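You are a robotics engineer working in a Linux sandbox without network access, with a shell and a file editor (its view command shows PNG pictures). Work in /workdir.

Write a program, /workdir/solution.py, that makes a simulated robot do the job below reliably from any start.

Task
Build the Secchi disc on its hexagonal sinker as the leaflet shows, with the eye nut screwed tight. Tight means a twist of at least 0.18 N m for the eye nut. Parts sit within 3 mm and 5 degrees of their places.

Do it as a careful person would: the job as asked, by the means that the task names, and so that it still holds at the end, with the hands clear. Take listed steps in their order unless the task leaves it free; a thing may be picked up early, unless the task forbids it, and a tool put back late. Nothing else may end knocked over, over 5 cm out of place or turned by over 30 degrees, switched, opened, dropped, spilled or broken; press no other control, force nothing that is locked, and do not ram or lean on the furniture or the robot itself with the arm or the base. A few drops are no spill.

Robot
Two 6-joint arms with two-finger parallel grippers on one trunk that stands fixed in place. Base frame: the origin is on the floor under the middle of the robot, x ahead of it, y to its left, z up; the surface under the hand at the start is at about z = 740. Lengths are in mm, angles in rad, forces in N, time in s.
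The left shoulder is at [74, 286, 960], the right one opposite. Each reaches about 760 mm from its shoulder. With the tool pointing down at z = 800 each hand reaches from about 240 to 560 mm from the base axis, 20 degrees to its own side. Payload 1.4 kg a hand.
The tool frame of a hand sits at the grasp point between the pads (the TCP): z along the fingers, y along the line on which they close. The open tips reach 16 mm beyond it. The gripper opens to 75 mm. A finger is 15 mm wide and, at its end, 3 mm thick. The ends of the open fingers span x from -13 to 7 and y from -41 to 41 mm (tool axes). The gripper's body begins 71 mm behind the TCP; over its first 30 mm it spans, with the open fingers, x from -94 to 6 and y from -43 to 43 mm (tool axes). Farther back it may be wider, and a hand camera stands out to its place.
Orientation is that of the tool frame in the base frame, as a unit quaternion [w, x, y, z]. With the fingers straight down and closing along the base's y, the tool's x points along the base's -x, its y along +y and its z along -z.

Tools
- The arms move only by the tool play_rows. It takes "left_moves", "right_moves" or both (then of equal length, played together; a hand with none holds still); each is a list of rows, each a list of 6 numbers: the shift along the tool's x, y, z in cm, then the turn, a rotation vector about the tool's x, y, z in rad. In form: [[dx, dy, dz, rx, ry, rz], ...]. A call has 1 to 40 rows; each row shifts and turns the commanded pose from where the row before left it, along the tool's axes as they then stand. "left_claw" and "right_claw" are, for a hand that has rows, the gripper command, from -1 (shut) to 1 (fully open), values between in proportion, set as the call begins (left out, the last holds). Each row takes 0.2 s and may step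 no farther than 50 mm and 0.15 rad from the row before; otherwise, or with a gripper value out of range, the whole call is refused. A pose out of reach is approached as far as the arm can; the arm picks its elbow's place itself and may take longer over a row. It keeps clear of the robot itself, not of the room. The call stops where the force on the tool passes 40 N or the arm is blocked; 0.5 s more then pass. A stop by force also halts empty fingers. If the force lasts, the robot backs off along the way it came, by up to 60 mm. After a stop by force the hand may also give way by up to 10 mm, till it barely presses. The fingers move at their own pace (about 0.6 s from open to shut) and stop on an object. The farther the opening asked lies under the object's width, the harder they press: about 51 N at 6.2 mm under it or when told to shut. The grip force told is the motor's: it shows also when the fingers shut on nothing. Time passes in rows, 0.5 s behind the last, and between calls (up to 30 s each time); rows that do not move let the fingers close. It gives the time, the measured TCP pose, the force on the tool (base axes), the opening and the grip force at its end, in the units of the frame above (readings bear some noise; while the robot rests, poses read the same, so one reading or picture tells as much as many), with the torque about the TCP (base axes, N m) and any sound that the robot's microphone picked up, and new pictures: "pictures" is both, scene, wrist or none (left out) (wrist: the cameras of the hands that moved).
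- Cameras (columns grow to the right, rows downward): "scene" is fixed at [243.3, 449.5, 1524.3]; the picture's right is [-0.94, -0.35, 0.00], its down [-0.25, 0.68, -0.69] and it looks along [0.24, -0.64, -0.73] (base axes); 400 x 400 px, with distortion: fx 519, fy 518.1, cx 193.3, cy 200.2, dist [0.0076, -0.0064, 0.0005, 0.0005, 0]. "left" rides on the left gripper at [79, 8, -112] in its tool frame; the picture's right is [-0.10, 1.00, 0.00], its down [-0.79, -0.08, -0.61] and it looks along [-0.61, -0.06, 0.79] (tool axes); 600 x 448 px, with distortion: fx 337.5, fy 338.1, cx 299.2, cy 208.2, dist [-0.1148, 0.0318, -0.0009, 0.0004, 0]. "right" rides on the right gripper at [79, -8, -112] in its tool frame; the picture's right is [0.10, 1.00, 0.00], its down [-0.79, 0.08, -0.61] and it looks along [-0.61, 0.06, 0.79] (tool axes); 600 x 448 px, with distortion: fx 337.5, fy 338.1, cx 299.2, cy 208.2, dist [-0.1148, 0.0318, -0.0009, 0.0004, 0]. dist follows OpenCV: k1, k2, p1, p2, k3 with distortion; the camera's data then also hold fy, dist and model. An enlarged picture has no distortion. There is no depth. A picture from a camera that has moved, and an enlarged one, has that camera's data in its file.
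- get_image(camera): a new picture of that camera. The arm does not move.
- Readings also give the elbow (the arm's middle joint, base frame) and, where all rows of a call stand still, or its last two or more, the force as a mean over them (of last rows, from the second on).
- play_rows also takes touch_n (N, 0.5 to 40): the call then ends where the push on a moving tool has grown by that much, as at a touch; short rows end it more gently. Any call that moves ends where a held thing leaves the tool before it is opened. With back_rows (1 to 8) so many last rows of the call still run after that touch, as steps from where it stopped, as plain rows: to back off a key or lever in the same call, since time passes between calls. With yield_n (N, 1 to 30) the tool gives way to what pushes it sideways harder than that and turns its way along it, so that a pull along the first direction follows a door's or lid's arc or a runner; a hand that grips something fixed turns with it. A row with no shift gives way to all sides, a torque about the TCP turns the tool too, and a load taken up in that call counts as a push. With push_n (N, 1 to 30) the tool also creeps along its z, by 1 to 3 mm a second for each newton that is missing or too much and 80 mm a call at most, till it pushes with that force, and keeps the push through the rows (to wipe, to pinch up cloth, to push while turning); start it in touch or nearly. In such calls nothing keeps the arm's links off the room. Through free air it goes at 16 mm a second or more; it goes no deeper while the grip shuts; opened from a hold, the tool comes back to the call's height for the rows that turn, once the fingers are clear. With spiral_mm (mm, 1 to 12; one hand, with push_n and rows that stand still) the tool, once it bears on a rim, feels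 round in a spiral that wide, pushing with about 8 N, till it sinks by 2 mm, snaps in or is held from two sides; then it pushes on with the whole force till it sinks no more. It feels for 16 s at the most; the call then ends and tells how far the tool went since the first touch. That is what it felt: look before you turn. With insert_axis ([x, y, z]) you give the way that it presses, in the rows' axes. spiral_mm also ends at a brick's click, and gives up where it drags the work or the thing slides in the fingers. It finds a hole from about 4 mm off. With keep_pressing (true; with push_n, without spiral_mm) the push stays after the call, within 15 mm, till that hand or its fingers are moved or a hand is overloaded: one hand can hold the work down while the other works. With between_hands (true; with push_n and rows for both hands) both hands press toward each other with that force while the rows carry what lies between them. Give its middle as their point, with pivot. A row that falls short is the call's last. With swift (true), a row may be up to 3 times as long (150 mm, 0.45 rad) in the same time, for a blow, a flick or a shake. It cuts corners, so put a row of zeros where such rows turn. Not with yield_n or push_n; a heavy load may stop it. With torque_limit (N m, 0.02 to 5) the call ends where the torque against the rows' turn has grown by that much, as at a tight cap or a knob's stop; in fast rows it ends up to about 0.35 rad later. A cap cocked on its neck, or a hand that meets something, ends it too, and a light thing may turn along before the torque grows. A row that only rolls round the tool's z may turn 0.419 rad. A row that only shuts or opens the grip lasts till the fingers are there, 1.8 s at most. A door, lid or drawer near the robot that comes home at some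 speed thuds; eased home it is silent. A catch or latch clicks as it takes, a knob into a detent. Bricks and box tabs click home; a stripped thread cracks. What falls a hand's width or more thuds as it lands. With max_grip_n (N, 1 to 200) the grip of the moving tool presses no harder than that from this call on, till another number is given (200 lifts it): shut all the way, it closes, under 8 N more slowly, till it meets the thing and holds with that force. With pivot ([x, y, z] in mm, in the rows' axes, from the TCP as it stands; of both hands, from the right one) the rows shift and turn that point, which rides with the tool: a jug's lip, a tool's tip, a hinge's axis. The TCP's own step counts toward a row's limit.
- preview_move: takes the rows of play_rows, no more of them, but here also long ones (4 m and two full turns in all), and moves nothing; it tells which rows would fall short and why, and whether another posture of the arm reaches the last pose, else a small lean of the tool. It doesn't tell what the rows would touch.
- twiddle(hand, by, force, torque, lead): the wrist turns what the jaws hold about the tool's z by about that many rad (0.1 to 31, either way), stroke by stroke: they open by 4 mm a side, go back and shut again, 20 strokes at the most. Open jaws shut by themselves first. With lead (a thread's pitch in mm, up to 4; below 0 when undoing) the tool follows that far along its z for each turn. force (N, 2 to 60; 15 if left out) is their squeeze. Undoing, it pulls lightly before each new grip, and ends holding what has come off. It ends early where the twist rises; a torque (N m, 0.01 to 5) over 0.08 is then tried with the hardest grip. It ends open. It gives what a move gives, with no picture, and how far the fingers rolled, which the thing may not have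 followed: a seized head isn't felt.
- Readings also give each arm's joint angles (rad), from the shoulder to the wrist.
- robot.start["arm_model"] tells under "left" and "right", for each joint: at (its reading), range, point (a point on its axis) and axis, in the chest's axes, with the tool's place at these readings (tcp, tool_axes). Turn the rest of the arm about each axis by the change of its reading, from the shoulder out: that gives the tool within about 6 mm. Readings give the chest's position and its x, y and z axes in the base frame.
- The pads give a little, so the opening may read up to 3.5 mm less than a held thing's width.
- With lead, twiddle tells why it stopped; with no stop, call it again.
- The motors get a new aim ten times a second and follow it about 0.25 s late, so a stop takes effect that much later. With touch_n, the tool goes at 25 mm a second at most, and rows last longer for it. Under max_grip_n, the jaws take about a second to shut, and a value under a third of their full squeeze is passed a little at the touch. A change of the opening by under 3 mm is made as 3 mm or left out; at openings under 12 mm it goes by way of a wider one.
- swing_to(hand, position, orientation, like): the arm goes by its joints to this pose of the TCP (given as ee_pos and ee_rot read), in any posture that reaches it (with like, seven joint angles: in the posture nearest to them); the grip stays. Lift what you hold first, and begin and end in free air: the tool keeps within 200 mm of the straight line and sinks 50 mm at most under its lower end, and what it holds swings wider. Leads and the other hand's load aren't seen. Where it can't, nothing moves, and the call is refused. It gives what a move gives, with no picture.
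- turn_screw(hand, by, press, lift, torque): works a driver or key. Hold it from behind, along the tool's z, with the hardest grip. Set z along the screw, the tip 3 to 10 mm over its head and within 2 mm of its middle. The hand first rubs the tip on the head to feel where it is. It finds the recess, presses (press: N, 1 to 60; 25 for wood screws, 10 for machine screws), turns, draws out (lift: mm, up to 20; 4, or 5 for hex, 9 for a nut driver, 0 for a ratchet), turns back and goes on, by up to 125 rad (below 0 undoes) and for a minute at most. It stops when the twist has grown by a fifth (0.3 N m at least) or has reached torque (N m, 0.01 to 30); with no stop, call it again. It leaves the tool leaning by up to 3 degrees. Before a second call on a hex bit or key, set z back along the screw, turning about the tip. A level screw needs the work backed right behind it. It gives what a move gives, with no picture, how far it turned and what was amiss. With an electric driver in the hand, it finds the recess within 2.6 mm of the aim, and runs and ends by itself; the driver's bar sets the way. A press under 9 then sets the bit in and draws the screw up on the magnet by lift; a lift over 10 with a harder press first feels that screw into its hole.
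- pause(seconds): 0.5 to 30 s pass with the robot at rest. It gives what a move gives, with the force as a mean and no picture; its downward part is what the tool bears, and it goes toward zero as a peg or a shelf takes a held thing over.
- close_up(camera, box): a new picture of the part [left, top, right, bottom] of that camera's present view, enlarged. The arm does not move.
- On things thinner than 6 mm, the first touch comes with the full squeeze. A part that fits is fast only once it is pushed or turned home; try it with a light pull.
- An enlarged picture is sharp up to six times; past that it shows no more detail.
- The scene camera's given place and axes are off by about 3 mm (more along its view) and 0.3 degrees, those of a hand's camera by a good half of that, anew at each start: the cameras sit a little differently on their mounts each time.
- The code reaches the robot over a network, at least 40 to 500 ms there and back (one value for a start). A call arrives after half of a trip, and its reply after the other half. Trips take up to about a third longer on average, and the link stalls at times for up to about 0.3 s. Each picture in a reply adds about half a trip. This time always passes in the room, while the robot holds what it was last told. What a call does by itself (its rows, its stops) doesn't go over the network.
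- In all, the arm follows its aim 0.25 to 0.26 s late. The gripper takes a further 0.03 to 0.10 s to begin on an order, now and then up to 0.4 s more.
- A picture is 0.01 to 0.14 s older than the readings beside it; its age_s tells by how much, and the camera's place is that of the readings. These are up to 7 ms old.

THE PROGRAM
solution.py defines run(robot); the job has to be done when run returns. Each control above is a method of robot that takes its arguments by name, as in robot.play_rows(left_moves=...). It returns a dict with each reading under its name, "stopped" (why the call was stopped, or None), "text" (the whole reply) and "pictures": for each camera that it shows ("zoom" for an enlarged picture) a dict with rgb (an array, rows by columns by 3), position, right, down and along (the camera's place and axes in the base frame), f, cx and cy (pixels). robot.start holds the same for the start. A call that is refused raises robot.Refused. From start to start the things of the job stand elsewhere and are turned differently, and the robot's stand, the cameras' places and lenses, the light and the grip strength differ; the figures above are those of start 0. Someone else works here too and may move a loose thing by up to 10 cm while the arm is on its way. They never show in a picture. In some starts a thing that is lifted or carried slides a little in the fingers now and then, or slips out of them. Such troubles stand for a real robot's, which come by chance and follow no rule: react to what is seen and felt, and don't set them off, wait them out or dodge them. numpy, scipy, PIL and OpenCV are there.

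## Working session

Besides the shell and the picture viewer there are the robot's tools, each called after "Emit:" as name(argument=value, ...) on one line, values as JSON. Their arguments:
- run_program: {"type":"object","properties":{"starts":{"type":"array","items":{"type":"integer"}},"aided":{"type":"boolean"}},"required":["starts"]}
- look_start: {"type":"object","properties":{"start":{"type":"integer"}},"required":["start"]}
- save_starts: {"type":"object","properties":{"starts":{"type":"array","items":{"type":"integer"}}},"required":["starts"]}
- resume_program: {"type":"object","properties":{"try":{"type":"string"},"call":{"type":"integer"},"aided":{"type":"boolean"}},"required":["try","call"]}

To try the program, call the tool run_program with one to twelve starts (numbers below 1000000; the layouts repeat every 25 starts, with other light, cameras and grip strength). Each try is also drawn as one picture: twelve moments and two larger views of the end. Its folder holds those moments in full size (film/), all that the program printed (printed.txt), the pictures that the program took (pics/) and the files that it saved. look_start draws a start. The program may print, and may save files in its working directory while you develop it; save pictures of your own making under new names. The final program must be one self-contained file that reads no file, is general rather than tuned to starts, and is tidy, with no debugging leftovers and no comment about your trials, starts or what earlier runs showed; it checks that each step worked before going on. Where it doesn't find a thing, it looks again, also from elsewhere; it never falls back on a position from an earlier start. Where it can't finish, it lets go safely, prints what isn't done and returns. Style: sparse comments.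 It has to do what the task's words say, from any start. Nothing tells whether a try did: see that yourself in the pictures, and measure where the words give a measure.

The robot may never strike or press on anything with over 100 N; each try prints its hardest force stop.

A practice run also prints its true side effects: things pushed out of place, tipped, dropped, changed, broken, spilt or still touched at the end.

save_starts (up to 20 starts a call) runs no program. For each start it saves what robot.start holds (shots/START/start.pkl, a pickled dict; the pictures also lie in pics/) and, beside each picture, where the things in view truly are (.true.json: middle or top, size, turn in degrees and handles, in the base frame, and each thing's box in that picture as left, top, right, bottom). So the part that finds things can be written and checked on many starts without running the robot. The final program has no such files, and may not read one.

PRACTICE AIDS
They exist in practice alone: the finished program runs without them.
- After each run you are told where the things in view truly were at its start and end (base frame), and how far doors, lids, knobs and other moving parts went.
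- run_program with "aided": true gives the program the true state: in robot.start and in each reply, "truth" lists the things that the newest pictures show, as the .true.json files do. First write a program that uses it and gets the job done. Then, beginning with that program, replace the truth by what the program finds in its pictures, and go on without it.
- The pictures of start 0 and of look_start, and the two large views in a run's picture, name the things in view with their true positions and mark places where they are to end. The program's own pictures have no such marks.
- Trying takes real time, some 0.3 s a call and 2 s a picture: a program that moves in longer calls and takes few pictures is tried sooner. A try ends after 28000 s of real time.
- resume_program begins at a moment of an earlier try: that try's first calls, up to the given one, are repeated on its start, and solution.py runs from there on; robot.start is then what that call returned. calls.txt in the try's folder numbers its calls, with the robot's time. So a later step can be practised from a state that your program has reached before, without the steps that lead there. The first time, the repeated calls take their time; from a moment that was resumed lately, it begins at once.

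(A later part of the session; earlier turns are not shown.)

Emit:
run_program(starts=[309])

```text
start 309: the program ran to its end; ended at 732 s after 515 calls; force stops 0; side effects: none; picture: runs/049_start309/film.png
truly, at the start (base frame, mm): rubber cushion middle [601.0, -193.0, 750.0], turned -132.0 degrees; rubber cushion middle [482.0, -38.0, 752.0], turned 91.0 degrees; quartered disc middle [542.0, 240.0, 774.0], turned -90.0 degrees; brass collar middle [536.0, 114.0, 752.0], turned -2.0 degrees; eye nut middle [454.0, -85.0, 757.0], turned 1.0 degrees; green work board middle [542.0, 80.0, 757.0], turned -90.0 degrees; hexagonal sinker middle [542.0, 30.0, 791.0], turned -90.0 degrees
truly, at the end (base frame, mm): rubber cushion middle [542.0, 29.0, 810.0], turned -47.0 degrees; quartered disc middle [542.0, 29.0, 796.0], turned -90.0 degrees; brass collar middle [541.0, 30.0, 818.0], turned 40.0 degrees; eye nut middle [542.0, 30.0, 848.0], turned -172.0 degrees
The Secchi disc is built and its eye nut is tight.
```

```bash
cd /workdir; cmp solution.py old/final12.py && cmp solution.py runs/048_start308/solution.py && echo unchanged; grep -nE "^(import|from) " solution.py; grep -n "#" solution.py | cut -c1-150; cat runs/04[78]*/printed.txt | sort | uniq -c | sort -rn; for f in runs/04[78]*/printed.txt; do grep -q "Trying" $f && echo -n "${f:14:3} "; done
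```

```text
unchanged
5:from collections import namedtuple
6:from functools import lru_cache
8:import numpy as np
9:import cv2
10:from scipy.optimize import minimize
11:from scipy.spatial.transform import Rotation as Rot
175:# An edge model is an array of rows: point, tangent, inward direction, colour that grows inward.
359:# Places count from the foot of the sinker's socket, in the board's axes: x toward the leaflet, y toward the stand.
465:SQUASH = 0.032  # a cushion in the grip is this much narrower and taller
471:    sure = 0.6  # the least share of its shape that a fit lays on edges
624:# What the motors don't tell: joint offsets, tilt and height of the arm's foot, give under weight, play in the first joint,
625:# link lengths, the hand's seat on the wrist, four errors that pass as the arm moves, and the board's place and turn.
632:EMPTY = 4.5  # fingers that shut further than this hold nothing
868:COVERED = 135.0  # a part nearer to the stud than this can't be taken once the disc is on
869:SURE, GOOD = 0.6, 0.75  # shares of a shape that lie on edges
870:DISC_LEAD = 0.052  # screwing the nut on drags the disc round by about this much
871:TIGHT = 0.5  # N m as read, which takes in the joints' friction
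1124:BODY_EDGES = ((GRIPPER_AT, 172, 857, 72), (CAMERA_AT, 150, 840, 50), (CAMERA_AT, 110, 970, 70))  # tool point, x, z, berth
1351:SURVEY = ((340, 190, 0.2, 0.78), (300, 60, 0, 0.75), (340, 330, -0.1, 0.7), (260, 200, 0.4, 0.6))  # x, y, yaw, least support
1372:    # Moving
1410:    # Looking
1510:    # Handling
1702:    # Screwing
1763:    # The whole job
     24 The Secchi disc is built and its eye nut is tight.
      3 Trying again: the eye nut slipped out
      2 Trying again: the right hand was stopped on its way
      2 Trying again: the disc slipped out
      1 Trying again: the left hand was stopped on its way
      1 Trying again: the hand was stopped while it turned the eye nut
      1 Trying again: the fingers do not get to the eye nut
      1 Trying again: the eye nut is not in the fingers as it should be
      1 Trying again: the cushion is not where it was
285 287 288 289 292 295 302 308 
```

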